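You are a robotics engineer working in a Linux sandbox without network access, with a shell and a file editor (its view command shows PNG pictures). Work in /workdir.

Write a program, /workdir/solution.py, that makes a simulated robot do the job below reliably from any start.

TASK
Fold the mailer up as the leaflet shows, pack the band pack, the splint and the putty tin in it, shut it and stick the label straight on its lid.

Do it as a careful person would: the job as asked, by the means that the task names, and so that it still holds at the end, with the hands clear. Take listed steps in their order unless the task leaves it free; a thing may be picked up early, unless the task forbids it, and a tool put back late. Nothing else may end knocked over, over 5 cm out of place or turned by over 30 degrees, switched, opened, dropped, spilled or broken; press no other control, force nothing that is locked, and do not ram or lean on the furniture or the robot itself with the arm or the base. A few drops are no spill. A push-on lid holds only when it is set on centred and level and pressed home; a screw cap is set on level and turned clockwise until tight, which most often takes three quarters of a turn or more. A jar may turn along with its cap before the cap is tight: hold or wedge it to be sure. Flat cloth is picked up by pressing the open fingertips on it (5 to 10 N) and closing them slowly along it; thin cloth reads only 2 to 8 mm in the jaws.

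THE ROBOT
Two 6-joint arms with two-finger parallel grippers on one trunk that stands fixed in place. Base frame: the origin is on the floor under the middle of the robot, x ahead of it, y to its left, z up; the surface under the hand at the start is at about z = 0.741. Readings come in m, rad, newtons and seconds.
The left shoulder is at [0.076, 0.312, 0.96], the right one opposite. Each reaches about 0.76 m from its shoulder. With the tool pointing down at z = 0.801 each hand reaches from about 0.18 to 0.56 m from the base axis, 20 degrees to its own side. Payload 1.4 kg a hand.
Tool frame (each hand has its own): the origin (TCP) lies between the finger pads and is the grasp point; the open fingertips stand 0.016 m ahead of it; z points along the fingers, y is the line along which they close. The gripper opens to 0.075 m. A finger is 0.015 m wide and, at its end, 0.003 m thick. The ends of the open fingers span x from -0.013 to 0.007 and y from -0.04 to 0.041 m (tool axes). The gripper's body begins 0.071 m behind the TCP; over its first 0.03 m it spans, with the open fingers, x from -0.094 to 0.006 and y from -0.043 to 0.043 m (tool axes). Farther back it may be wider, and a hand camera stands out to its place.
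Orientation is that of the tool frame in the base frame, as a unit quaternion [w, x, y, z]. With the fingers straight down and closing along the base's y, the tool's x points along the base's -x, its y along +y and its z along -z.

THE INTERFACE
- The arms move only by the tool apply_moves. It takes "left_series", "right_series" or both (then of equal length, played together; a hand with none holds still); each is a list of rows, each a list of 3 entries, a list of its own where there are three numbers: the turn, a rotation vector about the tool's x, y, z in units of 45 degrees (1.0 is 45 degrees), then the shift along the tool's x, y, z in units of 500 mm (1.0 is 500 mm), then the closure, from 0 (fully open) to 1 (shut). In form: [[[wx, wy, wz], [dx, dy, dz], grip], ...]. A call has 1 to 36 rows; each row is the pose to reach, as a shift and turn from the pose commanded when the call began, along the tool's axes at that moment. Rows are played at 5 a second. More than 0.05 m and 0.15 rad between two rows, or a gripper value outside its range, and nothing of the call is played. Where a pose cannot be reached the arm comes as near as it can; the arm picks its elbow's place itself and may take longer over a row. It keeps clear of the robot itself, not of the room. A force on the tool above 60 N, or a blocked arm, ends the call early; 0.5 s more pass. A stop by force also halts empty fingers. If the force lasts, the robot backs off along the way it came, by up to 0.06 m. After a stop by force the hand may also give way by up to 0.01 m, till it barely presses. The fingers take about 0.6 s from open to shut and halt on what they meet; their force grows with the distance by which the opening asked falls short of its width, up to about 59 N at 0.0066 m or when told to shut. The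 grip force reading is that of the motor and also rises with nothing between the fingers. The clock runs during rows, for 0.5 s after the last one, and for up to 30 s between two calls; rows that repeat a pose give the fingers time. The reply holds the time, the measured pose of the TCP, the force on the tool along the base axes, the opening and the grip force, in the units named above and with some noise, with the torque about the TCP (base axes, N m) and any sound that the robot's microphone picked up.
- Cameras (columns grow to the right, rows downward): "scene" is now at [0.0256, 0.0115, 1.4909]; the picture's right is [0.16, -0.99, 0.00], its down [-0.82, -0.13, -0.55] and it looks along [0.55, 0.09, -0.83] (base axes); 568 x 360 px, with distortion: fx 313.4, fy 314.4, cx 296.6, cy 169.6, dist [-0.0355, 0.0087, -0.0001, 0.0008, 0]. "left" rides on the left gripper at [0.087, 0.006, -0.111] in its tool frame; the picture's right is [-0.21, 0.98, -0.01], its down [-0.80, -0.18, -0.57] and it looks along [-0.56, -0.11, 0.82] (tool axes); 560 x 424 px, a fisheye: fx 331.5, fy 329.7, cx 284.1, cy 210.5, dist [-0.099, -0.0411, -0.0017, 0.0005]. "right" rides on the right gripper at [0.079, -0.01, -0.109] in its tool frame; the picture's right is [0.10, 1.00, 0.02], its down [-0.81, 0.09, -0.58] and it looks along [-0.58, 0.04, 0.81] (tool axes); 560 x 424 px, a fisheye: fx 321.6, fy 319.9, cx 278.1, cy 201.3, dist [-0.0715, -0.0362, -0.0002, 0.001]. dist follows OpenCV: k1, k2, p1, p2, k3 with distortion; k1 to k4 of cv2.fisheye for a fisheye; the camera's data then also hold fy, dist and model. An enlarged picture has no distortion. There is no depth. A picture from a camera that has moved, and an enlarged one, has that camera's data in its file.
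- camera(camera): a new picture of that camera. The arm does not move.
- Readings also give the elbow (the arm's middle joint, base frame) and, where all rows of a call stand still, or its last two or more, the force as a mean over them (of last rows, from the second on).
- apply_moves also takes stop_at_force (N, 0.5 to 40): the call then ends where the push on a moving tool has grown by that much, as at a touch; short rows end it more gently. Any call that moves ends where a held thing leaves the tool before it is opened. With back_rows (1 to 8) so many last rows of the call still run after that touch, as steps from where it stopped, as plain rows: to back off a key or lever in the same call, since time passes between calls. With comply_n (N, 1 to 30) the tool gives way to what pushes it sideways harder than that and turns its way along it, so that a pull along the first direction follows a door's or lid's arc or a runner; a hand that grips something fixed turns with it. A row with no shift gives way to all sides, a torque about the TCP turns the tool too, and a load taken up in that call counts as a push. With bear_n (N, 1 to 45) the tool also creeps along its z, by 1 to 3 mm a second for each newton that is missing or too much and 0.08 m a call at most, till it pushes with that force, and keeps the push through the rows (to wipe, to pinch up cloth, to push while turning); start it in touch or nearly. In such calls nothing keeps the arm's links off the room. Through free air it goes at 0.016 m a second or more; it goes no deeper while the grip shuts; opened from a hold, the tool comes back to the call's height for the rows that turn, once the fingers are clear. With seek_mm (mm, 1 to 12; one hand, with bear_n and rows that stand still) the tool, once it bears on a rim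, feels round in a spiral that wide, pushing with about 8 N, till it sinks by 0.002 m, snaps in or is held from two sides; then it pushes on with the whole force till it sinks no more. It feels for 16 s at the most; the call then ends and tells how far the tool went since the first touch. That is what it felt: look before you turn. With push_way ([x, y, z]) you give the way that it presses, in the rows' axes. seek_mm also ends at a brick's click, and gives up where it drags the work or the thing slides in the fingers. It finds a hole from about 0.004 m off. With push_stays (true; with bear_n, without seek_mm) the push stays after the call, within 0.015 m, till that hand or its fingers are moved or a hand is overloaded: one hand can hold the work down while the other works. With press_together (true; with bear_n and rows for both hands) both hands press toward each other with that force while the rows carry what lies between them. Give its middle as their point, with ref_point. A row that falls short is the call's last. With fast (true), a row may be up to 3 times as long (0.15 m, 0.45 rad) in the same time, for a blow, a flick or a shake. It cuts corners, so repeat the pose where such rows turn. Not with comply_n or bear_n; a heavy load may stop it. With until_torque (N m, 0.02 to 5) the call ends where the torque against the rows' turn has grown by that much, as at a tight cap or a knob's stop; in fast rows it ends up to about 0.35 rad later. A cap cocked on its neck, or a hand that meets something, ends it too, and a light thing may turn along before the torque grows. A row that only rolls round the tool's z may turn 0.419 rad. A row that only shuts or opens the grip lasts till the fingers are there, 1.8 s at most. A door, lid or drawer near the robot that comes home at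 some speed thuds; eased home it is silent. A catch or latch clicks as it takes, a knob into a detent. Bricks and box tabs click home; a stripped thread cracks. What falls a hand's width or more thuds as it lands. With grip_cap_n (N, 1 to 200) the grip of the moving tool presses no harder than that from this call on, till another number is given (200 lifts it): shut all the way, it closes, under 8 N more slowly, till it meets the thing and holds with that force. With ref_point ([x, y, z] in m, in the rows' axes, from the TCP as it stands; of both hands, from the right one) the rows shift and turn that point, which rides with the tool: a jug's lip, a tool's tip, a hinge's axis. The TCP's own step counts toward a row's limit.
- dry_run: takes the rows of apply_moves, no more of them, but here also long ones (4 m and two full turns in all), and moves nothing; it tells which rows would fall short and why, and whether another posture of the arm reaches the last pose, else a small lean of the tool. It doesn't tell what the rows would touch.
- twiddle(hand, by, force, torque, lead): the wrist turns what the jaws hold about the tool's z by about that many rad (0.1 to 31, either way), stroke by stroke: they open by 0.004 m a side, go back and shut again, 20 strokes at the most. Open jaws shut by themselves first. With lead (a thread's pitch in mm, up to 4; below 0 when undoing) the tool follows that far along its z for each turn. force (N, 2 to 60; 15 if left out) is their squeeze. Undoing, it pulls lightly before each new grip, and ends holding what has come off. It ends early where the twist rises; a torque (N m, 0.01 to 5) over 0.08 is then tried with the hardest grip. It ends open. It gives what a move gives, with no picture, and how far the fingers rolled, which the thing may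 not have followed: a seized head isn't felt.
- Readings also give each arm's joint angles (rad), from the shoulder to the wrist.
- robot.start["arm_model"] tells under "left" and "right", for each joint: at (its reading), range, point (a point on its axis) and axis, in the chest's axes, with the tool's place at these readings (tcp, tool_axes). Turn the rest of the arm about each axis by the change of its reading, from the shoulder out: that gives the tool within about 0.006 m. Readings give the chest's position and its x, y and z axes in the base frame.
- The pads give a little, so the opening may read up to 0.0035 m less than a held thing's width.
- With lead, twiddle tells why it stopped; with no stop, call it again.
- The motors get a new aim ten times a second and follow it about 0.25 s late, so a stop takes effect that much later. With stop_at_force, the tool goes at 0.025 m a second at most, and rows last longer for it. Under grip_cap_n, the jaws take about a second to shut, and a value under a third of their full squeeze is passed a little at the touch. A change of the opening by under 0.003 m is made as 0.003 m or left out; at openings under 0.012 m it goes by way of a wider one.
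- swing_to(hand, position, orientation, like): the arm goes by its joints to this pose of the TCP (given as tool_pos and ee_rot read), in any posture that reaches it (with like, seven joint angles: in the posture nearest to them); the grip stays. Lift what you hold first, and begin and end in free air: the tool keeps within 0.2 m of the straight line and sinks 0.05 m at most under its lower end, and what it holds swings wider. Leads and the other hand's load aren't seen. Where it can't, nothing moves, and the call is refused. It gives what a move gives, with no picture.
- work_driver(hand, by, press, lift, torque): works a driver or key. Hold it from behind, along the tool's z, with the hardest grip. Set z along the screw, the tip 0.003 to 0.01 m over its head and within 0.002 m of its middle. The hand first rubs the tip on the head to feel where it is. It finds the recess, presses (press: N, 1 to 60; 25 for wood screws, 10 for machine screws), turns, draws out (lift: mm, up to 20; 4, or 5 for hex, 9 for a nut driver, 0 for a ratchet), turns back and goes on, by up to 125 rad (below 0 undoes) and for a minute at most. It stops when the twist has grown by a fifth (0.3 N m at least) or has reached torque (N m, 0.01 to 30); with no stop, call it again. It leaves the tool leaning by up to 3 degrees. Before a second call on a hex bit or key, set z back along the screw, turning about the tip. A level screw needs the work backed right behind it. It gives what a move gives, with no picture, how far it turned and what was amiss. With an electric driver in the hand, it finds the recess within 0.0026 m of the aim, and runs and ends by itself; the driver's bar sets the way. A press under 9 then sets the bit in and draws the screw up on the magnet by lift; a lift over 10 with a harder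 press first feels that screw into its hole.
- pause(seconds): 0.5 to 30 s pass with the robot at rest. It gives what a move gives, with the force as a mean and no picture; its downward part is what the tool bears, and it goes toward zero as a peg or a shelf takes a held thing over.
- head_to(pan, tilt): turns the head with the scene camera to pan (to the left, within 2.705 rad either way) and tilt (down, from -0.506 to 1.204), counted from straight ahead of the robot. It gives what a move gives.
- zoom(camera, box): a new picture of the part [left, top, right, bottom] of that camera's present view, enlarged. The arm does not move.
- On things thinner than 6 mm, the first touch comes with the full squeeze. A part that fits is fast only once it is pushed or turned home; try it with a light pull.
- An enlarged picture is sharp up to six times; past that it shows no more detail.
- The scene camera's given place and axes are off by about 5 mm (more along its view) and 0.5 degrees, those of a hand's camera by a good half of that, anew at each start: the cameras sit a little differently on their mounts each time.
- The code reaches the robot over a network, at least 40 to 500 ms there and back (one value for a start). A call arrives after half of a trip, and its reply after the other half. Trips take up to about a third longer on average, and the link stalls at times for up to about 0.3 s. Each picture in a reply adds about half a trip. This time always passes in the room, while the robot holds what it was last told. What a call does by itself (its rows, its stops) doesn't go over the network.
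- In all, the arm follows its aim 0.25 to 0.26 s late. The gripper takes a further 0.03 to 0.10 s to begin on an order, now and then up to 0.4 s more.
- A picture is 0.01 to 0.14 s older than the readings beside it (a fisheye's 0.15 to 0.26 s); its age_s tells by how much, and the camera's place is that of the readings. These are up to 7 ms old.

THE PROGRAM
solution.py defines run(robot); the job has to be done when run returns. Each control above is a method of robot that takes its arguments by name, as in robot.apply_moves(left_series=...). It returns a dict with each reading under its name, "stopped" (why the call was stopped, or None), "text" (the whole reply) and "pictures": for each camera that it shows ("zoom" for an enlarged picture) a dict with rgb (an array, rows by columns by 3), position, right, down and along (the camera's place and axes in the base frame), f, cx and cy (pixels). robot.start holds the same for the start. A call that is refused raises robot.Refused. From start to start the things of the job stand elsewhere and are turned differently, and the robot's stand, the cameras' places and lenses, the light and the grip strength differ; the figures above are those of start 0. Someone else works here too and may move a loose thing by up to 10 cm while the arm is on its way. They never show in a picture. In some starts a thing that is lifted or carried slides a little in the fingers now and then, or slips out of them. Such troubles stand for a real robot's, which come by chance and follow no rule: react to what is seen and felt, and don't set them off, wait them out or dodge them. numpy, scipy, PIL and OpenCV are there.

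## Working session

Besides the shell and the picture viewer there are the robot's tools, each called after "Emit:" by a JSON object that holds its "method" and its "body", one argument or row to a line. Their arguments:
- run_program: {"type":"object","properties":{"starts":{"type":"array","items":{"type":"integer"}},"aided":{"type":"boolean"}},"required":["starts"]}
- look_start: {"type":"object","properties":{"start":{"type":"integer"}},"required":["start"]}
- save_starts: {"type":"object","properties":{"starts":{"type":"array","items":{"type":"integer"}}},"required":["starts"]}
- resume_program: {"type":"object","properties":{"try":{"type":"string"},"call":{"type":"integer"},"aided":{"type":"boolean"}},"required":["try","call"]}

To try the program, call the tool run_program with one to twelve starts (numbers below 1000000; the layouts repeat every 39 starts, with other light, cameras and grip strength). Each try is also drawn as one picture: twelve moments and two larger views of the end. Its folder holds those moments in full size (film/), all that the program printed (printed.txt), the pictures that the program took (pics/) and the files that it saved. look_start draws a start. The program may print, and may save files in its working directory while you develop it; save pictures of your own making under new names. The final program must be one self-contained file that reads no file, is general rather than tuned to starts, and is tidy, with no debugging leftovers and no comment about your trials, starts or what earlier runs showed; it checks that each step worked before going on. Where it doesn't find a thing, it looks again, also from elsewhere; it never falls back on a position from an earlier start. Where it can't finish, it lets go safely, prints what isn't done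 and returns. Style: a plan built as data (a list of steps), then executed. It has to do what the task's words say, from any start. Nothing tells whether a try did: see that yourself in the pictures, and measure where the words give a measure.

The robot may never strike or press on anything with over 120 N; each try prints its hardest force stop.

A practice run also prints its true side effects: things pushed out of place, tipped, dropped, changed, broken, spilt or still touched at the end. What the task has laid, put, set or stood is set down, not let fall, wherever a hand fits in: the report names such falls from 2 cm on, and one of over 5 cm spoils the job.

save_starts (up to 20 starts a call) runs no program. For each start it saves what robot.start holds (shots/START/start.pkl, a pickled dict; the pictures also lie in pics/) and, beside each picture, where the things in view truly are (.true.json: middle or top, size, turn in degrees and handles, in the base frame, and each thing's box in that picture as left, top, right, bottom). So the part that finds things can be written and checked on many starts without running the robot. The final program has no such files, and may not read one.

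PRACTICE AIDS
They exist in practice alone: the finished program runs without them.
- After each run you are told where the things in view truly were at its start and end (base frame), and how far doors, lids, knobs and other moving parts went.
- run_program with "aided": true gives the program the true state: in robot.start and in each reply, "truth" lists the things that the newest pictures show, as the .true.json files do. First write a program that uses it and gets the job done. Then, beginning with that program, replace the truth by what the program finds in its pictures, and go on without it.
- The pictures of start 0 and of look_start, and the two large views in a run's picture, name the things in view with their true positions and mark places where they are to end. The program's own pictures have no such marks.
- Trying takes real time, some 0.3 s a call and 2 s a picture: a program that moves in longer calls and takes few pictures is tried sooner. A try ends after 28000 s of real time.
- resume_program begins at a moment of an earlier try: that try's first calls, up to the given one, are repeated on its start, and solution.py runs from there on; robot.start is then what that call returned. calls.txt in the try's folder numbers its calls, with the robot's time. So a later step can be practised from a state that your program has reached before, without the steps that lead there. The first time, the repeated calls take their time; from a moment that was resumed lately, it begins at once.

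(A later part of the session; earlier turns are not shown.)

```bash
cd /workdir && cat src/plan.py src/work.py
```

```text
# ---------------------------------------------------------------- the plan

@dataclass
class Step:
    what: str
    action: Callable  # takes the bench and the number of earlier attempts
    measure: Callable  # takes the bench and tells how far the step has got
    goal: float = 0.5
    kept: float = 0.5  # what will do once it is done, or has been tried three times
    stand: Stand = None
    tries: int = 5


def crease(*names):
    return lambda bench: sum(bench.angles[name] for name in names)


def handle_height(bench):
    return bench.angles[handle_of(bench)]


def achieved(what):
    return lambda bench: what in bench.achieved


AS_IT_LIES = Stand()
OPEN = Stand(0.395)
BY_THE_WING = Stand(0.39, ((-165, 192, 50), (-225, 185, 55), (-270, 175, 50)), ((-70, 240, 120), (70, 240, 120)))
BY_THE_SIDE = {hand: Stand(0.41, ((SIDE[hand] * 250, 0, 50),)) for hand in HANDS}
TRAY = Stand(0.41)

PLAN = [
    Step("find the things", survey, achieved("survey")),
    *[Step(f"gauge the {hand} hand", partial(calibrate, hand=hand), achieved(f"{hand} hand")) for hand in HANDS],
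    Step("prise up an ear", prise_ear, handle_height, 10, 8, AS_IT_LIES),
    Step("raise the ear as a handle", raise_ear, handle_height, 30, 24, AS_IT_LIES),
    Step("crease the front wall", partial(crease_wall, wall="front", spots=((50, -98), (75, -98), (25, -98))), crease("front"), 10, 8, OPEN),
    Step("crease the back wall", partial(crease_wall, wall="back", spots=((20, 10), (50, 10), (80, 0))), crease("back"), 8, 5, OPEN),
    Step("lift the front wall", partial(raise_front, over=137), crease("front"), 58, 46, OPEN),
    Step("lift the lid", lift_back, crease("back"), 36, 33, BY_THE_WING),
    Step("stand the back wall up", raise_back, crease("back"), 85, 68, OPEN),
    Step("straighten the left wing", straighten_wing,
         lambda bench: 0 if "left side" in bench.achieved else -bench.angles["left wing"], -22, -24, OPEN),
    Step("stand the front wall up", partial(raise_front, over=161), crease("front"), 86, 72, OPEN),
    *[Step(f"turn in the {ear}", partial(fold_ear, ear=ear), crease(ear), 65, 45, OPEN)
      for ear in ("left back ear", "left front ear", "right back ear", "right front ear")],
    *[step for hand in HANDS for step in (
        Step(f"crease the {hand} side", partial(crease_wall, wall=f"{hand} outer", spots=((152, -30), (156, -48), (156, -10))),
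             crease(f"{hand} outer"), 8, 5, TRAY),
        Step(f"raise the {hand} side", partial(raise_side, hand=hand), crease(f"{hand} outer"), 30, 25, BY_THE_SIDE[hand]))],
    *[Step(f"lock the {hand} side", partial(lock_side, hand=hand), achieved(f"{hand} side"), stand=TRAY, tries=7) for hand in HANDS],
    *[Step(f"pack the {name}", partial(pack, name=name), achieved(name), stand=replace(TRAY, rehearsed=False), tries=9)
      for name in ITEMS],
    Step("bend the lid's wings", bend_wings, lambda bench: min(bench.angles[f"{hand} wing"] for hand in HANDS), 35, 25, TRAY),
    Step("fold the tuck flap", fold_tuck, crease("tuck"), 85, 65, TRAY),
    *[Step(f"fold the {hand} wing", partial(fold_wing, hand=hand), crease(f"{hand} wing"), 85, 78, TRAY) for hand in HANDS],
    Step("shut the lid", shut_lid, achieved("lid"), stand=TRAY),
    Step("stick the label on", stick_label, achieved("label")),
]


def perform(bench, step, attempt):
    """One attempt at a step, and a look at what came of it."""
    bench.whim = bench.random.normal(0, 0.3 * min(attempt // 2, 2), (3, 3))
    for arm in bench.arms.values():
        arm.wariness *= bool(attempt)
    try:
        if step.stand:
            bring_to(bench, attempt, step.stand, step.action)
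        step.action(bench, attempt)
        bench.step_back()
    except Trouble as trouble:
        print(f"Could not {step.what}: {trouble}.")
        bench.recover()
    if step.stand:
        with contextlib.suppress(Trouble):
            find_mailer(bench)


def execute(bench, plan):
    """Always works on the first step that is not done; gives the steps that are left."""
    while True:
        left = [step for step in plan if step.measure(bench) < (step.kept if step.what in bench.passed else step.goal)]
        bench.passed |= {step.what for step in plan[:plan.index(left[0]) if left else None]}
        if not left or bench.attempts[left[0].what] >= left[0].tries:
            return left
        step = left[0]
        (bench.passed.add if bench.attempts[step.what] == 2 else bench.passed.discard)(step.what)
        perform(bench, step, bench.attempts[step.what])
        bench.attempts[step.what] += 1


def run(robot):
    bench = Bench(Rig(robot))
    left = execute(bench, PLAN)
    bench.recover()
    print("Not done: " + "; ".join(step.what for step in left) if left else "Done.")


# ---------------------------------------------------------------- working on the mailer

ROUGH_TABLE_HEIGHT = 0.741
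BRACE = np.array([0.52, 0.52, 0])
DRAWN_BACK = pose(None, -0.065 * EZ)
PARKED = {hand: pose(axes(-EZ, -EX), (0.27, -0.45 * SIDE[hand], 1.0)) for hand in HANDS}


@dataclass
class Stroke:
    """Stops with the tool poses chosen for them."""

    hand: str
    stops: list
    poses: np.ndarray
    cost: float = 0.0

    def __getitem__(self, part):
        return Stroke(self.hand, self.stops[part], self.poses[part])


class Bench:
    """The robot together with what is known of the things on the table."""

    def __init__(self, rig):
        self.rig, self.arms, self.eyes = rig, rig.arms, Eyes(rig)
        self.mailer = level(0.4, 0, ROUGH_TABLE_HEIGHT, 0)
        self.seen = {name: 0.0 for name in PANELS}  # the creases as they were last measured
        self.angles = dict(self.seen)  # and as they should be by now
        self.edge = self.table_hue = self.label = None
        self.things, self.items = {}, {}  # points to keep clear of; the things to pack
        self.holds, self.clamps = {}, set()
        self.achieved = set()  # what was heard or checked and is not looked at again
        self.passed, self.attempts = set(), Counter()  # of the plan's steps
        self.random = np.random.default_rng(0)
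        self.whim = np.zeros((3, 3))  # a liking for other postures, after a failure

    def inland(self, points):
        """How far points are behind the table's near edge."""
        return points[..., 0] - self.edge[0] - self.edge[1] * points[..., 1]

    def put(self, name, item):
        self.items[name], self.things[name] = item, box_points(item.place, item.size)

    def shift(self, mailer):
        """Takes note of a new pose of the mailer, and of what is packed in it."""
        for name in self.achieved & set(ITEMS):
            self.put(name, replace(self.items[name], place=mailer @ inverse(self.mailer) @ self.items[name].place))
        self.mailer = mailer

    def rehearse(self, action, mailer, items=()):
        """Whether an action gets as far as its first move, with the mailer at a pose and only these loose things about."""
        def plan(hand, *choices):
            stroke = Bench.plan(trial, hand, *choices)
            trial.room(hand).route(PARKED[hand], stroke.poses[0], stroke.stops[0].closure, self.random)
            return stroke

        def halt(*_):
            raise StopIteration

        trial = copy.copy(self)
        trial.mailer, trial.plan, trial.travel = mailer, plan, halt
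        trial.things = {name: cloud for name, cloud in self.things.items() if name in items or name not in ITEMS}
        try:
            action(trial, 0)
        except Trouble:
            return False
        except StopIteration:
            pass
        return True

    def locked_creases(self):
        """The creases that need not be measured: all of the untouched blank or the shut box, and those of locked sides."""
        if not any(self.angles.values()) or "lid" in self.achieved:
            return dict(self.angles)
        return {name: angle for hand in HANDS if f"{hand} side" in self.achieved
                for name, angle in zip(side_panels(hand), (89.6, 80, 99, 89.5, 89.5))}

    def room(self, hand, angles=None, without=(), other=None):
        """The room for a hand, with the other arm where it is, or at the given poses and closure."""
        points = [apply(self.mailer, raised_points({**self.angles, **(angles or {})}, without))]
        points += [cloud for name, cloud in self.things.items() if name not in without]
        arm = self.arms[OTHER[hand]]
        return Room(self.arms[hand], self.mailer[2, 3], np.vstack(points),
                    whole_arm(arm.hand, *(other or ([arm.at, arm.aim], arm.closure))))

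    def plan(self, hand, *choices):
        """The best of several lists of stops, as a stroke. The other arm is taken to be out of the way."""
        found, trouble, other = [], None, (PARKED[OTHER[hand]], 1.0)
        for stops in choices:
            stops = [replace(stop, costs=stop.costs + np.sum(stop.poses[:, :3, :3] * self.whim, (1, 2))) for stop in stops]
            try:
                found.append((*plan_stroke(self.mailer, stops, (self.room(hand, stop.angles, stop.without, other)
                                                                for stop in stops)), stops))
            except Trouble as error:
                trouble = error
        if not found:
            raise trouble
        poses, cost, stops = min(found, key=lambda entry: entry[1])
        return Stroke(hand, stops, poses, cost)

    def travel(self, hand, goal, closure=1.0):
        """Takes a hand through free air to a pose."""
        self.let_go(hand)
        arm = self.arms[hand]
        joints = self.room(hand).route(arm.aim, goal, min(closure, arm.closure), self.random)
        if not self.rig.follow(hand, joints, closure):
            raise Trouble(f"the {hand} hand was stopped on its way")

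    def begin(self, stroke):
        """Travels to a stroke's first stop and gives the rest of it."""
        self.travel(stroke.hand, stroke.poses[0], stroke.stops[0].closure)
        return stroke[1:]

    def pushed(self, stroke, extra=0.0):
        return [pushing(stroke.hand, T, self.mailer[:3, :3] @ stop.force + extra, stop.at)
                for stop, T in zip(stroke.stops, stroke.poses)]

    def play(self, *strokes, extra=0.0):
        """Plays a stroke, or two together; a hand that holds the mailer braces against the push."""
        paths = {stroke.hand: [(T, stop.closure) for stop, T in zip(stroke.stops, self.pushed(stroke, extra))]
                 for stroke in strokes}
        stops = strokes[0].stops
        for hand, (T, force) in self.holds.items():
            paths[hand] = [pushing(hand, T, force - self.mailer[:3, :3] @ (BRACE * stop.force)) for stop in stops]
        if not self.rig.move(paths, [stop.speed for stop in stops]):
            raise Trouble("a hand was stopped in its stroke")

    def short_of(self, stroke):
        return apply(stroke.poses[-1], TIP) - apply(self.arms[stroke.hand].at, TIP)

    def settle(self, stroke, most=4.0, repeats=3):
        """At a stroke's last stop, pushes on harder or softer (by so many newtons at most) till the tips are there."""
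        way, extra = unit(np.diff(apply(stroke.poses[-2:], TIP), axis=0)[0]), 0.0
        for _ in range(repeats):
            lag = self.short_of(stroke) @ way
            if abs(lag) > MM:
                extra = np.clip(extra + 220 * lag, -most / 2, most)
                self.play(stroke[-1:], extra=extra * way)

    def home_in(self, hand, goal, within=0.8 * MM):
        """In free air, makes up for what the tool falls short of a pose."""
        arm = self.arms[hand]
        for _ in range(3):
            lag = apply(goal, TIP) - apply(arm.at, TIP)
            if not within < np.linalg.norm(lag) < 0.012:
                break
            self.rig.move({hand: [pose(None, 0.7 * lag) @ arm.aim]})

    def tip(self, hand):
        """Where the fingertips are in the mailer's frame, in mm."""
        return apply(inverse(self.mailer) @ self.arms[hand].at, TIP) / MM

    def holding_pose(self, hand, stop, strokes, press):
        """The best of a stop's poses for a hand that has to leave room for these strokes."""
        stops = [stop for stroke in strokes for stop in stroke.stops]
        poses = np.vstack([[*stroke.poses, *self.pushed(stroke)] for stroke in strokes])
        room = self.room(hand, without=stop.without, other=(poses, min(stop.closure for stop in stops)))
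        swept = [raised_points({**self.angles, **passed.angles}, stop.without) for passed in stops]
        room.points = np.vstack([room.points, apply(self.mailer, np.vstack(swept))])
        room.points = room.points[np.unique((room.points / 0.01).round(), axis=0, return_index=True)[1]]
        brace = -BRACE * max((stop.force for stop in stops), key=lambda force: math.hypot(*force[:2]))
        return plan_stroke(self.mailer, [replace(stop, force=brace - press * EZ)], [room])[0][0]

    def bear_down(self, hand, T, press):
        force = -press * EZ * 0.165 / max(0.165, gap(T, pushing(hand, T, -press * EZ))[0])
        for force in np.outer((1, 0.8, 0.6), force):
            self.holds[hand] = T, force
            if self.rig.move({hand: [pushing(hand, T, force * share) for share in (0, 0.2, 0.45, 0.7, 1)]},
                             [0.07, 0.1, 0.16, 0.16, 0.16]):
                return
        raise Trouble(f"the {hand} hand cannot hold the mailer down")

    def pinning(self, spots, *strokes, press=16, height=3):
        """A pose for the hand that these strokes leave free, with its shut tips on the mailer at one of the spots."""
        hand = OTHER[strokes[0].hand]
        spots = [spot for spot in spots if self.inland(apply(self.mailer, np.array([*spot, 0]) * MM)) > 0.022]
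        if not spots:
            raise Trouble("the mailer has no table under it where it is to be held down")
        like = near(2, self.mailer[:3, :3].T @ (0.15, 0.25 * SIDE[hand], -1), 45)
        return self.holding_pose(hand, either([touch((*spot, height), EZ, like) for spot in spots]), strokes, press)

    def hold(self, spots, *strokes, press=16, height=3):
        """Pins the mailer down for these strokes."""
        hand, T = OTHER[strokes[0].hand], self.pinning(spots, *strokes, press=press, height=height)
        self.travel(hand, pose(None, 0.02 * EZ) @ T)
        self.bear_down(hand, T, press)

    @contextlib.contextmanager
    def pinch(self, stroke):
        """Takes a panel between the fingers at a stroke's first stop, for as long as the rest of it is played."""
        self.clamp(stroke.hand, stroke.poses[0], 0)
        del self.holds[stroke.hand]
        yield stroke[1:]
        self.holds[stroke.hand] = stroke.poses[-1], np.zeros(3)
        self.let_go(stroke.hand)

    def clamp(self, hand, T, press):
        """Holds the mailer by a panel."""
        self.travel(hand, T @ DRAWN_BACK, closure_for(44))
        self.rig.move({hand: [T]})
        self.home_in(hand, T, 2 * MM)
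        self.rig.grip(hand, 1)
        self.clamps.add(hand)
        self.bear_down(hand, T, press)

    def let_go(self, hand):
        if hand in self.holds:
            T, force = self.arms[hand].at, self.holds.pop(hand)[1]
            away = [pose(None, 0.025 * EZ) @ T]
            if hand in self.clamps:
                self.clamps.remove(hand)
                away = [(goal, closure_for(44)) for goal in (T, T, T, T @ DRAWN_BACK)]
            self.rig.move({hand: [pushing(hand, T, force * share) for share in (0.7, 0.45, 0.2, 0)] + away}, 0.16)

    def step_back(self):
        """Takes both hands out of the head camera's way."""
        for hand in sorted(HANDS, key=lambda hand: hand in self.holds):
            if gap(self.arms[hand].aim, PARKED[hand])[0] > 0.01:
                self.travel(hand, PARKED[hand])

    def recover(self):
        """After trouble: takes the force off both hands, opens them a little, draws them back and parks them."""
        self.holds, self.clamps = {}, set()
        for _ in range(3):
            with contextlib.suppress(Trouble):
                for hand, arm in self.arms.items():
                    if gap(arm.at, PARKED[hand])[0] > 0.03:
                        self.rig.come_to_rest(hand)
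                        arm.load, loose = 0.0, closure_for(min(75, arm.opening / MM + 14 * (arm.opening > 1.5 * MM)))
                        self.rig.grip(hand, loose, grip_cap_n=200)
                        ways = arm.at @ pose(None, self.random.normal(0, 0.015, (40, 3))) @ DRAWN_BACK
                        ways = pose(None, 0.015 * EZ) @ ways
                        self.rig.move({hand: [ways[np.argmax(self.room(hand).clearance(ways, loose))]]})
                return self.step_back()


def on_panel(name, x, y, angles, off=0, **more):
    """A stop with the fingertips on a panel's outside, at a place of the flat blank (mm), or so far off it."""
    place = folded(angles)[name]
    return touch(apply(place, np.array([x, y, -off]) * MM) / MM, -place[:3, 2], angles=angles, **more)


FINGER_EDGES = np.array([(x, side * (2.5 + 0.37 * back), 16 - back) for back in range(0, 50, 4)
                         for x in (7, -9 - 1.27 * back) for side in (-1, 1)]) * MM


def behind(name, x, y, angles, like, off=0, **more):
    """A stop with shut fingers laid on a panel's outside, their tips over a place of the flat blank (mm)."""
    place, outline = folded(angles)[name], PANELS[name][3]
    costs = like(TURNS)
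    turns = place[:3, :3].T @ TURNS[np.isfinite(costs)]
    flat = pose(turns, np.array([x, y, 0]) * MM - turns @ TIP)
    points = apply(flat, FINGER_EDGES)
    over = np.all((points[..., :2] > outline.min(0)[:2]) & (points[..., :2] < outline.max(0)[:2]), -1)
    depth = np.where(over, points[..., 2], 0).max(1)
    flat[:, 2, 3] -= depth + off * MM
    return Stop(place @ flat, costs[np.isfinite(costs)] + ((points[..., 2].max(1) + depth) / 0.03) ** 2, angles, **more)


def astride(name, x, y, angles, bends, ways, **more):
    """A stop with a finger on each face of a panel and the tips at a place of the flat blank (mm).

    bends: what the panel's own crease may be, the best first; ways: where the tool may point, in degrees from the blank's x.
    """
    ways = np.asarray(ways, float) * DEG
    turns = np.array([axes(z, s * np.cross(EZ, z)) for s in (1, -1) for z in rot(np.outer(ways, EZ)) @ EX])
    flat = pose(turns, np.array([x, y, 1.5]) * MM - turns @ TIP)
    poses = np.vstack([folded({**angles, name: bend})[name] @ flat for bend in bends])
    costs = np.repeat(((np.array(bends) - bends[0]) / 25) ** 2, len(flat))
    return Stop(poses, costs, angles, grasps=np.tile(1e3 * np.concatenate([ways, ways + 10]), len(bends)),
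                **{"without": (name,), **more})
```

```bash
cd /workdir && cat src/fold.py
```

```text
# ---------------------------------------------------------------- strokes that fold

LEANS = (42, 30, 18, 8)
BACK_EARS = ("left back ear", "right back ear")


def side_of(panel):
    return SIDE[panel.split()[0]]


def ear_prising(ear, push):
    """Stops that raise a flat ear: a finger lands beside its edge, pushes on it and takes it up by friction."""
    out = side_of(ear) * EX
    hinge, crease, tilts = 100 * out + 87 * EY, np.cross(out, EZ), np.tile(np.arange(-42, 43, 7), 2)
    # The pad's lowest corner has to lead: else it is a ramp that rides over the card.
    turns = (rot(np.outer(np.sign(tilts), EZ) * -9 * DEG) @ rot(-crease * 12 * DEG) @ rot(np.outer(tilts, out) * DEG)
             @ np.repeat([axes(-EZ, crease), axes(-EZ, -crease)], len(tilts) // 2, 0))

    def stop(angle, reach, push=0.0, up=0.0, height=0.0, speed=0.08):
        return touch(hinge + rot(crease * angle * DEG) @ out * reach + EZ * height, EZ, lambda _: (tilts / 40) ** 2,
                     out, turns, closure=0, force=up * EZ - push * rot(crease * 0.7 * angle * DEG) @ out,
                     without=(ear,), speed=speed, grasps=1e3 * np.arange(len(turns)))

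    return ([stop(0, 65, height=18), stop(0, 65), stop(0, 65, 0, -4), stop(0, 58, 7, -4, speed=0.035),
             stop(0, 58, push, -2, speed=0.04), stop(0, 58, push, 0, speed=0.02)]
            + [stop(angle, 58, push, min(1.5, angle / 8), speed=0.01 + angle / 2000) for angle in range(8, 41, 8)]
            + [stop(32, 59, speed=0.15), stop(25, 75)])


def by_handle(hand, handle, angles, taking=False, along=20):
    """A stop that pinches a raised ear, or the standing front wall so far from its middle (mm), or is about to."""
    if handle == "front":
        spot, bends, ways = (SIDE[hand] * along, -98), (88, 82), 90 + SIDE[hand] * np.arange(-10, 61, 10)
    else:
        spot, bends, ways = (side_of(handle) * 134, 88), (45, 57, 69), 90 + side_of(handle) * np.arange(60, 121, 10)
    if taking or handle == "front":
        bends = np.clip(bends, 42, max(42, angles[handle] + 14))
    return astride(handle, *spot, angles, bends, ways, closure=closure_for(44 * taking), speed=0.05)


def tipping(hand, handle, crease, angles):
    """Stops that take the mailer by a handle and bend a crease whose far side stays on the table."""
    lying, last = ("floor", 15) if crease == PANELS[handle][0] else (crease, 2)
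    return [by_handle(hand, handle, {**angles, crease: angle, "lying": lying}, not angle, 40)
            for angle in (0, 10, 20, 30, *np.linspace(38 if handle == "front" else 46, last, 6))]


def crease_push(panel, angles, radius, length=200):
    """About the force that holds a panel at its angle, at a distance (mm) from a crease of some length."""
    return folded(angles)[panel][:3, 2] * (0.45 + 0.006 * angles[panel]) * length / radius


def shovel_turns(way, spread=(-20, -10, 0, 10, 20), slopes=(27, 33)):
    """Orientations in which the lower finger is a flat wedge that points along a level way."""
    return np.array([axes(heading * math.cos(slope * DEG) - EZ * math.sin(slope * DEG), side * np.cross(heading, EZ))
                     for heading in rot(np.outer(spread, EZ) * DEG) @ unit(way) for slope in slopes for side in (1, -1)])


def eased(stops):
    """The same stops backwards, with the push fading out."""
    return [replace(stop, force=np.array(stop.force) * share)
            for stop, share in zip(stops[::-1], np.linspace(0.7, 0, len(stops)))]


def back_lifting(hand, now):
    """Stops that slide the lower of the open fingers under a wing, past its crease, and lift lid and back wall."""
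    s = SIDE[hand]
    more = dict(closure=0, without=("lid", f"{hand} wing"))
    low = max(1, 130 * math.sin(now * DEG) - 14)
    entry = [touch((s * x, 192, low + z), EZ, near(2, (-s, 0, 0), 62), -EZ, shovel_turns((-s, 0.4, 0), range(-30, 31, 10)),
                   force=-s * push * EX, speed=0.05, **more)
             for x, z, push in ((170, 12, 0), (160, 0, 0), (120, 0, 0), (95, 0, 0.5))]

    def stop(angle, x=78):
        angles = {"back": angle, "lid": 5 + angle / 20}
        place, across = folded(angles)["lid"], rot(EX * min(angle, 100) * DEG) @ EZ
        return touch(apply(place, np.array([s * x, 192, 0]) * MM) / MM, -place[:3, 2],
                     both(near(2, (-s, 0.1, -0.4), 42), near(1, across, 50, True)), -across,
                     angles=angles, force=crease_push("back", angles, 130) - s * EX, **more)

    lift = [stop(angle) for angle in (*np.linspace(now, 50, 4), 65, 80, 95, 110)]
    return entry + lift + eased([stop(50, 170)] + lift[3:-1])


def back_pressing(hand, now, over):
    """Stops that bend the standing back wall far over with shut fingers, so that it springs back upright."""
    def stop(angle, off=0):
        angles = {"back": angle, "lid": min(2, 1.9 * (155 - angle))}  # the lid comes to lie on the front wall
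        x, y = np.interp(angle, (55, 100), (80, 25)), np.interp(angle, (45, 100), (185, 134))
        return behind("lid", SIDE[hand] * x, y, angles, near(2, (-SIDE[hand], 0, -1), 75), off, speed=0.05,
                      force=crease_push("back", angles, y - 62) * np.clip((angle - now) / 50, 0, 1),
                      without=(f"{hand} wing",) if angle < 80 else ())

    way = [stop(now, 25)] + [stop(angle) for angle in np.linspace(now, over, 6)]
    return way + eased([stop(92, 28)] + [stop(angle) for angle in np.linspace(92, over, 5)[:-1]])


def leaning(out, lean, skews=(-12, 0, 12)):
    """Orientations whose fingers close across a crease and lean outward from it, with their costs."""
    crease, tilts = np.cross(out, EZ), np.tile(np.arange(-56, 57, 8), 2)
    turns = (rot(-crease * lean * DEG) @ rot(np.outer(tilts, out) * DEG)
             @ np.repeat([axes(-EZ, crease), axes(-EZ, -crease)], len(tilts) // 2, 0))
    return (np.vstack([rot(EZ * skew * DEG) @ turns for skew in skews]),
            np.concatenate([(tilts / 45) ** 2 + abs(skew) / 30 for skew in skews]))


def rearing(panel, edge, out, way, back, lean, length, depth):
    """Stops that put a leaning finger under the raised edge of a panel and take it through a list of creases.

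    back: the creases on the way back, as the card follows the finger. length: of the crease; depth: of the finger, in mm.
    """
    crease, (turns, costs) = np.cross(out, EZ), leaning(out, lean)
    costs += ((42 - lean) / 45) ** 2

    def stop(angles, off=0.0, high=0.0):
        place, slope = folded(angles)[panel], sum(angles.values())
        point = apply(place, np.array([*edge, 0]) * MM) / MM - depth * rot(crease * max(slope, 90 - lean) * DEG) @ out
        point = np.maximum(point, (-np.inf, -np.inf, 1)) + off * out + high * EZ
        rise = min(90 - slope, lean + 12) * DEG
        size = (0.45 + 0.006 * max(angles.values())) * length / np.interp(slope + lean, (70, 90), (40, 46))
        size *= np.clip((slope - sum(way[0].values())) / 20, 0, 1) / math.sin(slope * DEG + rise)
        return touch(point, EZ if slope < 40 else -place[:3, 2], lambda _: costs, out, turns, angles=angles,
                     force=size * (EZ * math.sin(rise) - out * math.cos(rise)), without=tuple(angles), speed=0.05,
                     closure=closure_for(np.interp(slope, (60, 120), (75, 23 + depth))))

    return ([stop(way[0], 22, 20), stop(way[0], 14)] + [stop(angles) for angles in way]
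            + eased([stop(back[-1], 20, 5)] + [stop(angles) for angles in back[::-1]]))


def front_turning(x, now, over, lean):
    way, back = np.linspace(now, over, 9), np.linspace(over, 0.62 * (over - 8), 5)[1:]
    return rearing("front", (x, -124.5), -EY, *([{"front": a} for a in part] for part in (way, back)), lean, 200, 17)


def ear_turning(ear, angles, over):
    """Stops that swing an ear far into the box with shut fingers."""
    hand, wall, _ = ear.split()
    now = angles[ear]

    def stop(angle, off=0):
        then = {**angles, ear: angle}
        y = np.interp(angle, (0, 70, 130), (73, 79, 71)) * (1 if wall == "back" else -1)
        return behind(ear, SIDE[hand] * 146, y, then, near(2, (-SIDE[hand], 0.2, -1.2), 60),
                      off, force=crease_push(ear, then, 46, 57) * np.clip((angle - now) / 50, 0, 1), speed=0.05)

    way = [stop(now, 16)] + [stop(angle) for angle in np.linspace(now, over, 7)]
    return way + eased([stop(75, 20)] + [stop(angle) for angle in np.linspace(75, over, 5)[:-1]])


def ear_pressing(ear, angles):
    """Stops that set shut fingertips across an ear's top edge and draw it down to the floor: its wall stands upright."""
    hand, wall, _ = ear.split()
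    turns = TURNS[(np.abs(TURNS[:, 0, 0]) > 0.75) & (np.abs(TURNS[:, 2, 0]) < 0.2) & (TURNS[:, 2, 2] < -0.5)]

    def stop(angle, high=0.0, press=0.0):
        place = folded({**angles, wall: angle})[ear]
        point = apply(place, np.array([SIDE[hand] * 125, 120 if wall == "back" else -120, 1.5]) * MM) / MM
        return touch(point + high * EZ, EZ, both(near(2, -EZ, 70), near(0, EX, 45, True)), None, turns, angles={wall: angle}, force=-press * EZ,
                     without=(ear,), speed=0.04, grasps=1e3 * np.arange(len(turns)))

    now = angles[wall]
    return [stop(now, 22), stop(now, 0, 2), stop(now, 0, 6), stop(92, 0, 8), stop(88, 3), stop(86, 25)]


def side_panels(hand):
    return tuple(f"{hand} {name}" for name in ("outer", "top", "inner", "front ear", "back ear"))


def side_angles(hand, outer, rolled):
    """The creases of a side wall whose inner part is rolled so far."""
    top = np.interp(rolled, (0, 55, 100, 150, 180), (0, 38, 70, 85, 85))
    return dict(zip(side_panels(hand), (outer, top, rolled - top)))


def side_rolling(hand, y, angles):
    """Stops that roll the inner wall over with one finger, while the other bears up the outer wall."""
    s, outer, inner = SIDE[hand], f"{hand} outer", f"{hand} inner"
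    now = np.minimum([angles[outer], rolled(angles, hand)], (84, 135))

    def stop(raised, rolled, off=0):
        then = {**side_angles(hand, raised, rolled), "back": 93}
        places = folded(then)
        high, radius = np.interp(rolled, (100, 150), (48, 26)), np.interp(raised + rolled, (110, 190, 240), (36, 48, 46))
        point = apply(places[inner], np.array([s * (173.1 + radius), y, -off]) * MM) / MM
        span = point - apply(places[outer], np.array([s * (103.2 + high), y, 0]) * MM) / MM
        turns, costs = leaning(s * EX, min(50, math.atan2(span[2], -s * span[0]) / DEG), (0,))
        share = np.clip((raised - now[0]) / (88 - now[0]), 0, 1)
        return touch(point, -places[inner][:3, 2], lambda _: costs, -s * EX, turns, angles=then, speed=0.04,
                     closure=closure_for(min(66, np.linalg.norm(span) + off)), without=side_panels(hand),
                     force=-share * np.array([s * np.interp(rolled, (100, 150), (1.2, 2.6)), 0,
                                              np.interp(raised + rolled, (110, 180), (0, 3.2))]))

    upright = 88, np.clip(now[1], 100, 140)
    way = [*np.linspace(now, upright, 4), *np.linspace(upright, (89, 150), 4)[1:]]
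    return [stop(*now, 20)] + [stop(*pair) for pair in way]


def side_seating(hand, *stations):
    """Stops with the jaws astride the rolled wall, so far down that the palm can press on its ridge."""
    s, turns = SIDE[hand], axes((0.04 * SIDE[hand], 0.71, -0.7), (0.03 * SIDE[hand], -1, -1))[None]
    return [touch((s * x, y, z), -s * EX, None, -s * EX, turns, angles={**side_angles(hand, 90, 180), "back": 92}, speed=0.05,
                  closure=closure_for(opening), without=side_panels(hand), force=(s * push, 0.15 * press, -press),
                  at=PALM if press > 5 else TIP) for x, y, z, opening, push, press in stations]


def side_raising(hand, angles, lean):
    outer, roll = angles[f"{hand} outer"], rolled(angles, hand)
    way = [(outer, roll), *np.linspace((outer + 10, roll + 10), (86, roll + 25), 5), (88, 70)]
    back = np.linspace((88, 60), (46, 36), 4)
    return rearing(f"{hand} inner", (SIDE[hand] * 233.7, 0), SIDE[hand] * EX,
                   *([side_angles(hand, *pair) for pair in part] for part in (way, back)), lean, 75, 28)


# ---------------------------------------------------------------- steps that fold

def bend_over(bench, stroke, dwell=8):
    """Plays a stroke, staying a while before its last five stops, so that the crease takes the bend."""
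    bench.play(stroke[:-5])
    bench.settle(stroke[:-5])
    bench.rig.wait(dwell)
    bench.play(stroke[-5:])
    bench.angles.update(stroke.stops[-1].angles)


def handle_of(bench):
    return "front" if bench.angles["front"] > 45 else max(BACK_EARS, key=bench.angles.get)


def begin_at_ear(bench, ears, stops_for):
    """Pins the back wall down and begins the best stroke that either hand can make at one of these ears."""
    found = []
    for ear, hand in product(ears, HANDS):
        beside = apply(bench.mailer, np.array([side_of(ear) * 172, 87, 0]) * MM)
        spots = [(-side_of(ear) * x, 90) for x in (40, 60, 80)]
        if bench.inland(beside) > 0.01 and distances(*bench.things.values())[cells(beside)] > 0.03:
            with contextlib.suppress(Trouble):
                stroke = bench.plan(hand, *stops_for(ear))
                bench.pinning(spots, stroke, press=25)
                found.append((stroke.cost + (hand not in ear), spots, stroke))
    if not found:
        raise Trouble("no hand can get at an ear")
    _, spots, stroke = min(found, key=lambda entry: entry[0])
    bench.hold(spots, stroke, press=25)
    return bench.begin(stroke)


def prise_ear(bench, attempt):
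    stroke = begin_at_ear(bench, BACK_EARS, lambda ear: [ear_prising(ear, 7 + attempt % 3)])
    bench.play(stroke[:-2])
    bench.rig.wait(2)
    bench.play(stroke[-2:])
    bench.angles[stroke.stops[0].without[0]] = 18


def raise_ear(bench, attempt):
    ear = handle_of(bench)
    way, back = ([{ear: angle} for angle in np.linspace(*part)] for part in ((bench.angles[ear], 72, 5), (66, 40, 4)))
    choices = [rearing(ear, (side_of(ear) * 157, 87), side_of(ear) * EX, way, back, lean, 57, 17) for lean in LEANS]
    bend_over(bench, begin_at_ear(bench, [ear], lambda _: choices), 3)


def crease_wall(bench, attempt, wall, spots):
    """Gives a flat wall its first bend by the mailer's handle, so that a finger can get under it."""
    handle = handle_of(bench)
    hand = OTHER[wall.split()[0]] if handle == "front" else handle.split()[0]
    stroke = bench.plan(hand, tipping(hand, handle, wall, bench.angles))
    bench.hold([(-SIDE[hand] * x, y) for x, y in spots], stroke)
    with bench.pinch(stroke) as rest:
        bench.play(rest[:-5])
        bench.rig.wait(4)
        bench.play(rest[-5:])
        bench.angles[wall] = 14


def raise_front(bench, attempt, over):
    stroke = bench.plan("left", *(front_turning(-32, bench.angles["front"], over + 5 * bool(attempt), lean) for lean in LEANS))
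    bench.hold([(x, 25) for x in (20, 40, 60, 120)], stroke, press=20)
    bend_over(bench, bench.begin(stroke))


def lift_back(bench, attempt):
    stroke = bench.plan("left", back_lifting("left", bench.angles["back"]))
    bench.hold([(55, 0), (62, -12), (80, -12), (80, -26)], stroke, press=20)
    bend_over(bench, bench.begin(stroke), 5)


def raise_back(bench, attempt):
    stroke = bench.plan("left", back_pressing("left", bench.angles["back"], 161 + 5 * bool(attempt)))
    bench.hold([(120, -15), (135, -15)], stroke)
    bend_over(bench, bench.begin(stroke))


def fold_ear(bench, attempt, ear):
    hand = ear.split()[0]
    stroke = bench.plan(hand, ear_turning(ear, bench.angles, 142))
    bench.hold([(-SIDE[hand] * x, 0) for x in (30, 55, 75)], stroke, press=14)
    bend_over(bench, bench.begin(stroke), 5)


def raise_side(bench, attempt, hand):
    stroke = bench.plan(hand, *(side_raising(hand, bench.angles, lean) for lean in LEANS))
    bench.hold([(-SIDE[hand] * x, 0) for x in (25, 45)], stroke, press=18)
    bend_over(bench, bench.begin(stroke), 5)


def stand_walls(bench):
    """Draws sagging front and back walls upright by their ears, which else stand too high for the side walls."""
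    sagging = [wall for wall in ("front", "back") if bench.angles[wall] < 84.5 and not bench.locked_creases()]
    for wall in sagging:
        stroke = bench.plan("right", ear_pressing(f"right {wall} ear", bench.angles))
        bench.play(bench.begin(stroke)[:-2])
        bench.rig.wait(3)
        bench.play(stroke[-2:])
        bench.angles[wall] = 86
    if sagging:
        bench.step_back()
        find_mailer(bench)


def seat_side(bench, hand):
    """Nips the rolled wall flat, keeps it so with a light grip and presses on its ridge ever harder, till its tabs click."""
    rig = bench.rig
    for presses in ((1, 10, 16, 20, 24, 28), (1, 18, 26, 32, 38)):
        for press, stop in zip(presses, side_seating(hand, *((100, 23, 17, 0, 0, press) for press in presses))):
            bench.play(Stroke(hand, [stop], bench.mailer @ stop.poses))
            for _ in range(5 if press == 1 else 0):
                for cap, seconds in ((200, 2), (5, 0.5)):
                    rig.grip(hand, 1, grip_cap_n=cap)
                    rig.wait(seconds)
                if bench.arms[hand].opening < 10 * MM:
                    break
            if "click" in rig.heard or bench.arms[hand].opening > 13 * MM:
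                return


def lock_side(bench, attempt, hand):
    stand_walls(bench)
    way_in = side_seating(hand, (89, 21, 20, 31, -1, 4), (95, 22, 18, 19, 1, 1), (100, 23, 18, 0, 2, 1))
    way_out = side_seating(hand, (100, 23, 19, 9, 0, 0), (95, 23, 19, 18, 1, 0), (82, 20, 30, 44, 0, 0), (78, 12, 100, 70, 0, 0))
    stroke = bench.plan(hand, side_rolling(hand, 16, bench.angles) + way_in + way_out)
    bench.hold([(-SIDE[hand] * x, y) for x in (25, 45, 10) for y in (0, 25)], stroke, press=18)
    bench.rig.heard = ""
    try:
        bench.play(bench.begin(stroke)[:-len(way_out)])
        with contextlib.suppress(Trouble):
            seat_side(bench, hand)
        bench.play(stroke[-len(way_out):])
        bench.rig.grip(hand, stroke.stops[-1].closure, grip_cap_n=200)
    finally:
        bench.seen.update(side_angles(hand, 52, 105))
        bench.angles.update(side_angles(hand, 90, 178))
        if "click" in bench.rig.heard:
            bench.achieved.add(f"{hand} side")
```

```bash
cd /workdir && cat src/shut.py src/label.py src/pack.py
```

```text
# ---------------------------------------------------------------- shutting the lid

SHUT = {"lid": 90, "tuck": 92, "left wing": 92, "right wing": 92, "front": 90, "back": 90}
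LID_TOP = np.array([0, 0, 65]) * MM


def flap_spot(hand, flap, radius):
    """A place of the flat blank (mm) on a flap of the lid, so far from its crease."""
    return (SIDE[hand] * 20, 244 + radius) if flap == "tuck" else (SIDE[hand] * (92.2 + radius), 186)


def flap_bending(hand, flap, angles, over, rest, press):
    """Stops that take a flap of the standing lid by its faces, bend it over and let it go where it should rest."""
    s, now = SIDE[hand], angles[flap]
    skews = np.arange(20, 71, 10)

    def stop(angle, opening=0, back=0):
        grasp = astride(flap, *flap_spot(hand, flap, 20), {**angles, flap: angle}, [angle], 270 - s * skews,
                        closure=closure_for(opening), force=(0, 0, 0 if opening else -press), speed=0.08)
        return replace(grasp, poses=grasp.poses @ pose(None, -back * MM * EZ), costs=np.tile((skews / 30 - 1.6) ** 2, 2))

    return ([stop(now, 40, 65), stop(now, 40), stop(now)] + [stop(angle) for angle in np.linspace(now, over, 6)[1:]]
            + [stop((over + rest) / 2), stop(rest), stop(rest, 40), stop(rest, 40, 5), stop(rest, 40, 65)])


def flap_nipping(hand, flap, angles):
    """Stops that roll a bent flap over with one finger and nip it flat against the lid."""
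    lid, now = folded(angles)["lid"][:3, :3], angles[flap]
    inward, out = lid[:, 2], lid @ np.cross(EZ, PANELS[flap][2])

    def stop(angle, off=0):
        then = {**angles, flap: angle}
        place = folded(then)[flap]
        point = apply(place, np.array([*flap_spot(hand, flap, 38), 0]) * MM) / MM + off * out
        opening = 38 * math.sin(max(angle, 90) * DEG) + np.interp(angle, (110, 135, 170), (16, 7, 2))
        like = both(near(2, -out, 70), near(1, inward, np.interp(angle, (90, 150), (30, 17)), True))
        push = np.interp(angle, (now, now + 40, 130, 170), (0, 1, 0.8, 0)) * (5 if flap == "tuck" else 3.2)
        return touch(point, -place[:3, 2], like, inward, angles=then, closure=closure_for(opening), speed=0.04,
                     without=(flap, "lid"), force=-push * out)

    way = [stop(now, 22)] + [stop(angle) for angle in np.linspace(now, 172 if flap == "tuck" else 158, 7)]
    return way + eased([stop(95, 30)] + [stop(angle) for angle in (95, 115, 135, 155)])


def work_flaps(bench, *strokes):
    strokes = [bench.begin(stroke) for stroke in strokes]
    for part, dwell in ((slice(2), 0.5), (slice(2, -5), 6), (slice(-5, -2), 0.5)):
        bench.play(*(stroke[part] for stroke in strokes))
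        bench.rig.wait(dwell)
    bench.play(*(stroke[-2:] for stroke in strokes))
    for stroke in strokes:
        flap = stroke.stops[-1].without[0]
        bench.angles[flap] = stroke.stops[-1].angles[flap]


def straighten_wing(bench, attempt):
    """A wing that was bent in lifting the lid is in the way of the hand that locks the side."""
    stroke = bench.plan("left", flap_bending("left", "left wing", bench.angles, -20, 8, 0))
    bench.hold([(x, 0) for x in (55, 75, 30)], stroke, press=14)
    work_flaps(bench, stroke)


def bend_wings(bench, attempt):
    """Bends both wings at once: their twists on the box then cancel."""
    work_flaps(bench, *(bench.plan(hand, flap_bending(hand, f"{hand} wing", bench.angles, 90, 48, 2)) for hand in HANDS))


def fold_tuck(bench, attempt):
    stops = flap_nipping if bench.angles["tuck"] > 28 else partial(flap_bending, over=82, rest=43, press=5)
    work_flaps(bench, bench.plan("left", stops("left", "tuck", bench.angles)))


def fold_wing(bench, attempt, hand):
    s, angles = SIDE[hand], bench.angles
    stroke = bench.plan(hand, flap_nipping(hand, f"{hand} wing", angles))
    grasps = [astride("front", -s * x, -96, angles, [angles["front"]], 90 - s * np.arange(0, 41, 10)) for x in (0, 20, 40)]
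    bench.clamp(OTHER[hand], bench.holding_pose(OTHER[hand], either(grasps), [stroke], 18), 18)
    work_flaps(bench, stroke)


def lid_lowering(hand, angles):
    """Stops that lower the lid by its fold: one finger pushes the lid, the other guides the tuck behind the front wall."""
    x, flaps = SIDE[hand] * 25, ("lid", "tuck", "front", "left wing", "right wing")

    def stop(angle, wider=0, guide=0.0, press=0.0, high=0):
        then, lean = {**angles, "lid": angle}, np.interp(angle, (0, 70, 90), (-12, 38, 15))
        place, slant = folded(then)["lid"], min(angle - lean, 34) * DEG
        opening = 26 / math.cos(slant)
        point = apply(place, np.array([x, 231 - opening * math.sin(slant), 0]) * MM) / MM
        turns, costs = leaning(-EY, lean, (0,))
        return touch(point + high * (EZ - 0.25 * place[:3, 2]), -place[:3, 2], lambda _: costs, EY, turns, angles=then,
                     closure=closure_for(opening + wider), force=place[:3, :3] @ (0, -guide, press), without=flaps, speed=0.05)

    return ([stop(angles["lid"], 12, high=40), stop(angles["lid"], 12, high=14)]
            + [stop(angle, 0, 3.5, 2 * bool(k)) for k, angle in enumerate(np.linspace(angles["lid"], 73, 7))]
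            + [stop(75, 30, 0, 3), stop(84, 30, 0, 5), stop(90, 30, 0, 10), stop(90, 30), stop(50, 30, high=40)])


def check_lid(bench):
    """A half-open lid has much the outline of a shut one, but shows edges where that would be plain."""
    bench.achieved.discard("lid")
    find_mailer(bench)
    view = bench.eyes.close_up(apply(bench.mailer, LID_TOP), 0.16, 0.1)
    top = LID_TOP + np.stack(np.meshgrid(np.arange(-82, 83), np.arange(-46, 50), [0]), -1)[:, :, 0] * MM
    shades = cv2.blur(hues(sample(view.rgb, view.project(apply(bench.mailer, top)))), (15, 5))
    steps = np.linalg.norm(shades[7:] - shades[:-7], axis=2)
    if bench.angles["lid"] > 85 and steps.mean(1).max() < 0.08:
        bench.angles.update(SHUT)
        bench.achieved.add("lid")
    else:
        bench.seen["lid"] = bench.angles["lid"] = min(bench.angles["lid"], 50)


def shut_lid(bench, attempt):
    plan_labelling(bench)  # once it is shut, the box cannot be moved
    stroke = bench.plan("left", lid_lowering("left", bench.angles))
    bench.play(bench.begin(stroke)[:-2])
    home = bench.short_of(stroke[:-2])[2] > -5 * MM
    bench.rig.wait(3 if home else 0.5)
    bench.play(stroke[-2:])
    bench.angles["lid"] = 45
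    bench.step_back()
    bench.seen, bench.angles = bench.angles, {**bench.angles, **SHUT}
    check_lid(bench)


# ---------------------------------------------------------------- the label
# Its frame: origin in its middle, x along its long side, y from the edge that overhangs the feeder to the far one.

LABEL_SEAT = pose(None, LID_TOP + 8 * MM * EX)


def corner_grasp(frame, point, slope, roll=0, opening=0, back=0, **more):
    """A stop with the fingers on both faces of the label's near right corner, which is at a point (mm) of a frame.

    Where the wrist needs it, the tool is a little steeper and less rolled.
    """
    skews = np.arange(-52, 69, 8)
    flat = np.array([axes(z, s * np.cross(EZ, z)) for s in (1, -1) for z in rot(np.outer(skews, EZ) * DEG) @ EY])
    easings = np.array([(steeper, less * roll) for steeper in (0, 7, 14) for less in (0, 0.5, 1)])
    turns = np.vstack([rot(-EX * (slope + steeper) * DEG) @ rot(EY * (roll - less) * DEG) @ flat for steeper, less in easings])
    poses = frame @ pose(turns, np.array(point) * MM - turns @ TIP) @ pose(None, -back * MM * EZ)
    costs = np.add.outer(np.sum((easings / 12) ** 2, 1), np.tile((skews / 30) ** 2, 2)).ravel()
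    return Stop(poses, costs, SHUT, closure=closure_for(opening), without=("feeder", "lid"),
                grasps=1e3 * np.resize(np.arange(len(flat)), len(turns)), **more)


def label_peeling(frame):
    """Stops that take the label's overhanging corner and peel it off the feeder, its outer edge first."""
    return ([corner_grasp(frame, (42, -34, 0), 6, 0, *jaws) for jaws in ((30, 45), (30, 0), (0, 0))]
            + [corner_grasp(frame, (42, -33, high), 20, roll, force=pull * EZ, speed=0.02)
               for high, roll, pull in ((6, 0, 2.5), (8, -6, 4), (10, -12, 4))]
            + [corner_grasp(frame, (42, -30, high), 20, roll) for high, roll in ((60, -8), (100, 0))])


def label_laying():
    """Stops that lay the hanging label on the lid, its far edge first, and draw the fingers out from under it."""
    return [corner_grasp(LABEL_SEAT, *station, speed=0.03, swing=90) for station in (
        ((42, -11, 85), 32, 16), ((42, -11, 57), 32, 16), ((42, -23, 42), 32, 10), ((42, -29, 27), 32, 5),
        ((42, -32, 11), 32, 0), ((42, -28, 17), 32, 0, 14), ((62, -48, 29), 32, 0, 14))]


def label_pressing():
    """Stops that press the label on, spot by spot, with the shut fingertips."""
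    spots = [(x, y) for row, y in enumerate((29, 0, -25)) for x in (-31, 0, 33)[::1 if row % 2 else -1]]
    return [touch(LABEL_SEAT[:3, 3] / MM + (x, y, high), EZ, near(2, (-0.3, 0.2, -1), 35), force=-press * EZ,
                  angles=SHUT, without=("lid",)) for x, y in spots for high, press in ((16, 0), (1, 0), (0, 7), (0, 7), (16, 0))]


def plan_labelling(bench):
    peeling = label_peeling(inverse(bench.mailer) @ bench.label)
    stroke = bench.plan("right", peeling + label_laying())
    return stroke[:len(peeling)], stroke[len(peeling):], bench.plan("right", label_pressing())


def stick_label(bench, attempt):
    """The left hand keeps the lid down, which the glue would else draw open."""
    find_label(bench)
    peeling, laying, pressing = plan_labelling(bench)
    bench.play(bench.begin(peeling)[:1])
    bench.home_in("right", peeling.poses[1])
    bench.rig.grip("right", 1)
    bench.play(peeling[3:])
    bench.hold([(-74, y) for y in (-20, 0)], laying, pressing, press=6, height=66)
    bench.play(laying[:1])
    bench.home_in("right", laying.poses[0])
    bench.play(laying[1:-2])
    bench.rig.wait(2)
    bench.play(laying[-2:-1])
    bench.play(laying[-1:])
    bench.play(bench.begin(pressing))
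    bench.step_back()
    bench.eyes.close_up(apply(bench.mailer, LID_TOP), 0.16, 0.1)
    bench.achieved.add("label")


# ---------------------------------------------------------------- packing

GRIP_TILTS = np.arange(-24, 57, 8)


def turned(place, *degrees):
    return place @ pose(rot(np.outer(degrees, EZ) * DEG))


def gripping(name, places, opening, high=0, **more):
    """A stop with the fingers across a thing's width, for some places (mailer's frame); the first is liked best."""
    turns = rot(np.outer((0, 180), EZ) * DEG)[:, None] @ rot(np.outer(GRIP_TILTS, -EY) * DEG) @ axes(-EZ, -EX)
    poses = (places[:, None] @ touch((0, 0, 4), EZ, turns=turns.reshape(-1, 3, 3)).poses).reshape(-1, 4, 4)
    tilts = np.resize(GRIP_TILTS, len(poses))
    costs = ((tilts - 20) / 60) ** 2 + 0.4 * (np.arange(len(poses)) >= 2 * len(GRIP_TILTS))
    return Stop(pose(None, high * MM * EZ) @ poses, costs, closure=closure_for(opening), grasps=1e3 * tilts,
                **{"without": (name,), **more})


def carrying(bench, name, places, spare, high):
    """Stops that lift a thing so high, set it down at one of the places and let go by so many mm."""
    item = bench.items[name]
    here = turned(inverse(bench.mailer) @ item.place, *(range(0, 180, 15) if name == TIN else (0, -8, 8)))
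    width = item.size[1] / MM
    wide, loose = min(75, width + 28), min(75, width + spare)
    return [gripping(name, here, wide, 60), gripping(name, here, wide), gripping(name, here, width, high),
            gripping(name, places, width, high, swing=170), gripping(name, places, width, 24),
            gripping(name, places, width, speed=0.03, without=tuple(ITEMS)), gripping(name, places, loose, without=tuple(ITEMS)),
            gripping(name, places, loose, 24, speed=0.04), gripping(name, places, loose, 85)]


def hooking(bench, name, hand):
    """Stops that draw the nearer end of a far thing toward the shoulder, which turns it lengthwise to the arm."""
    item = bench.items[name]
    here, toward = inverse(bench.mailer) @ item.place, unit(apply(inverse(item.place), ARM_BASE[hand]) * (1, 1, 0))
    way = toward if name == TIN else unit(toward + np.sign(toward) * EY)
    start = -0.05 * way if name == TIN else np.sign(toward) * (item.size * (0.3, -0.5, 0) - 0.024 * EY) - 0.006 * toward
    return [touch(apply(here, start + way * pull * MM) / MM + high * EZ, EZ, near(2, -EZ, 70), without=(name,), speed=0.05)
            for pull, high in ((0, 45), (0, 5), (45, 5), (85, 5), (75, 45))]


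def seats(bench, name):
    """Where a thing may lie in the box: the cartons at its ends, clear of the wings, and the tin between them.

    A carton goes in with its outer edge raised, which keeps the thick part of the finger off the side wall.
    """
    edges = {}
    for other, item in bench.items.items():
        if other not in (name, TIN) and other in bench.achieved:
            x = (inverse(bench.mailer) @ item.place)[0, 3]
            edges[np.sign(x)] = x - np.sign(x) * item.size[1] / 2
    if name == TIN:
        return [turned(level((edges.get(-1, -0.03) + edges.get(1, 0.03)) / 2, 0.008, CARD, 0), 90, 75, 105)]
    width = bench.items[name].size[1]
    return [about((s * (0.078 - width), 0, CARD), -s * 14 * DEG * EY) @ turned(level(s * (0.078 - width / 2), 0.005, CARD, 0), 90)
            for s in (1, -1) if s not in edges]


def is_inside(bench, name):
    x, y, _ = (inverse(bench.mailer) @ bench.items[name].place)[:3, 3]
    return abs(x) < 0.08 and abs(y) < 0.04


def loose_items(bench):
    return [name for name in ITEMS if name not in bench.achieved]


def free_spots(bench, name, mailer, needed):
    """Places in easy reach where a thing is out of the way of the work on a mailer at this pose."""
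    place = bench.items[name].place
    shoulder = ARM_BASE[nearer_hands(place)[0]]
    taken = [cloud for other, cloud in bench.things.items() if other != name]
    taken += [apply(bench.mailer @ T, PANEL_POINTS[panel]) for panel, T in folded(bench.angles).items() if panel]
    room, reach = distances(*taken, *needed), np.linalg.norm((GRID - shoulder)[..., :2], axis=2)
    from_work = distances(box_points(mailer @ pose(None, HUB), (0.56, 0.4, 0.01)))
    liking = np.minimum(room, 0.11) + 0.5 * np.minimum(from_work, 0.12) - 0.3 * np.abs(reach - 0.36)
    liking -= 0.05 * np.linalg.norm((GRID - place[:3, 3])[..., :2], axis=2)
    liking[(room < 0.06) | (bench.inland(GRID) < 0.07) | (GRID[..., 0] < 0.28) | (np.abs(GRID[..., 1]) > 0.55)] = -np.inf
    for _ in range(3):
        spot = GRID.reshape(-1, 3)[liking.argmax()]
        if np.isfinite(liking.max()):
            yield turned(inverse(bench.mailer) @ level(*spot[:2], bench.mailer[2, 3], 0), 0, -30, 30, -60, 60, 90)
        liking[np.linalg.norm(GRID - spot, axis=2) < 0.06] = -np.inf


def nearer_hands(place):
    return HANDS if place[1, 3] > 0 else HANDS[::-1]


def plan_carrying(bench, name, choices, spare, high):
    for hand in nearer_hands(bench.items[name].place):
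        with contextlib.suppress(Trouble):
            return bench.plan(hand, *(carrying(bench, name, places, spare, high) for places in choices))
    return None


def carry(bench, name, stroke):
    """Plays a carrying stroke, feeling by the jaws' opening whether the thing is still between them."""
    hand, rig, arm, item = stroke.hand, bench.rig, bench.arms[stroke.hand], bench.items[name]

    def feel():
        if abs(arm.opening - item.size[1]) > 9 * MM:
            raise Trouble(f"the {name} is not between the fingers")

    held = Stroke(hand, [replace(stop, closure=1) for stop in stroke.stops], stroke.poses)
    bench.play(bench.begin(stroke)[:1])
    bench.home_in(hand, stroke.poses[1], 1.5 * MM)
    if np.linalg.norm(bench.short_of(stroke[:2])) > 7 * MM:
        raise Trouble(f"the fingers do not get down beside the {name}")
    rig.grip(hand, 1, grip_cap_n=5)
    feel()
    bench.play(held[2:3])
    feel()
    arm.load = 0.04
    del bench.things[name]
    bench.play(bench.begin(held[3:5]))
    bench.put(name, replace(item, place=stroke.poses[5] @ inverse(stroke.poses[1]) @ item.place))
    feel()
    bench.home_in(hand, stroke.poses[4])
    stroke.poses[5:] = pose(None, apply(arm.aim, TIP) - apply(stroke.poses[4], TIP)) @ stroke.poses[5:]
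    bench.play(held[5:6])
    rig.grip(hand, stroke.stops[6].closure, grip_cap_n=200)
    arm.load = 0.0
    bench.play(stroke[7:])


def hook(bench, name):
    hand = nearer_hands(bench.items[name].place)[0]
    bench.play(bench.begin(bench.plan(hand, hooking(bench, name, hand))))


def set_aside(bench, name, mailer, needed=()):
    """Lays a thing on a free spot; if it is out of the hands' reach, draws it nearer."""
    for places in free_spots(bench, name, mailer, needed):
        if stroke := plan_carrying(bench, name, [places], 28, 40):
            return carry(bench, name, stroke)
    return hook(bench, name)


def pack(bench, attempt, name):
    if not is_inside(bench, name):
        stroke = plan_carrying(bench, name, seats(bench, name), 7, 92)
        if not stroke:
            return set_aside(bench, name, bench.mailer)
        carry(bench, name, stroke)
        bench.step_back()
        find_mailer(bench)
        find_item(bench, name)
    if is_inside(bench, name):
        bench.achieved.add(name)
    return None
```

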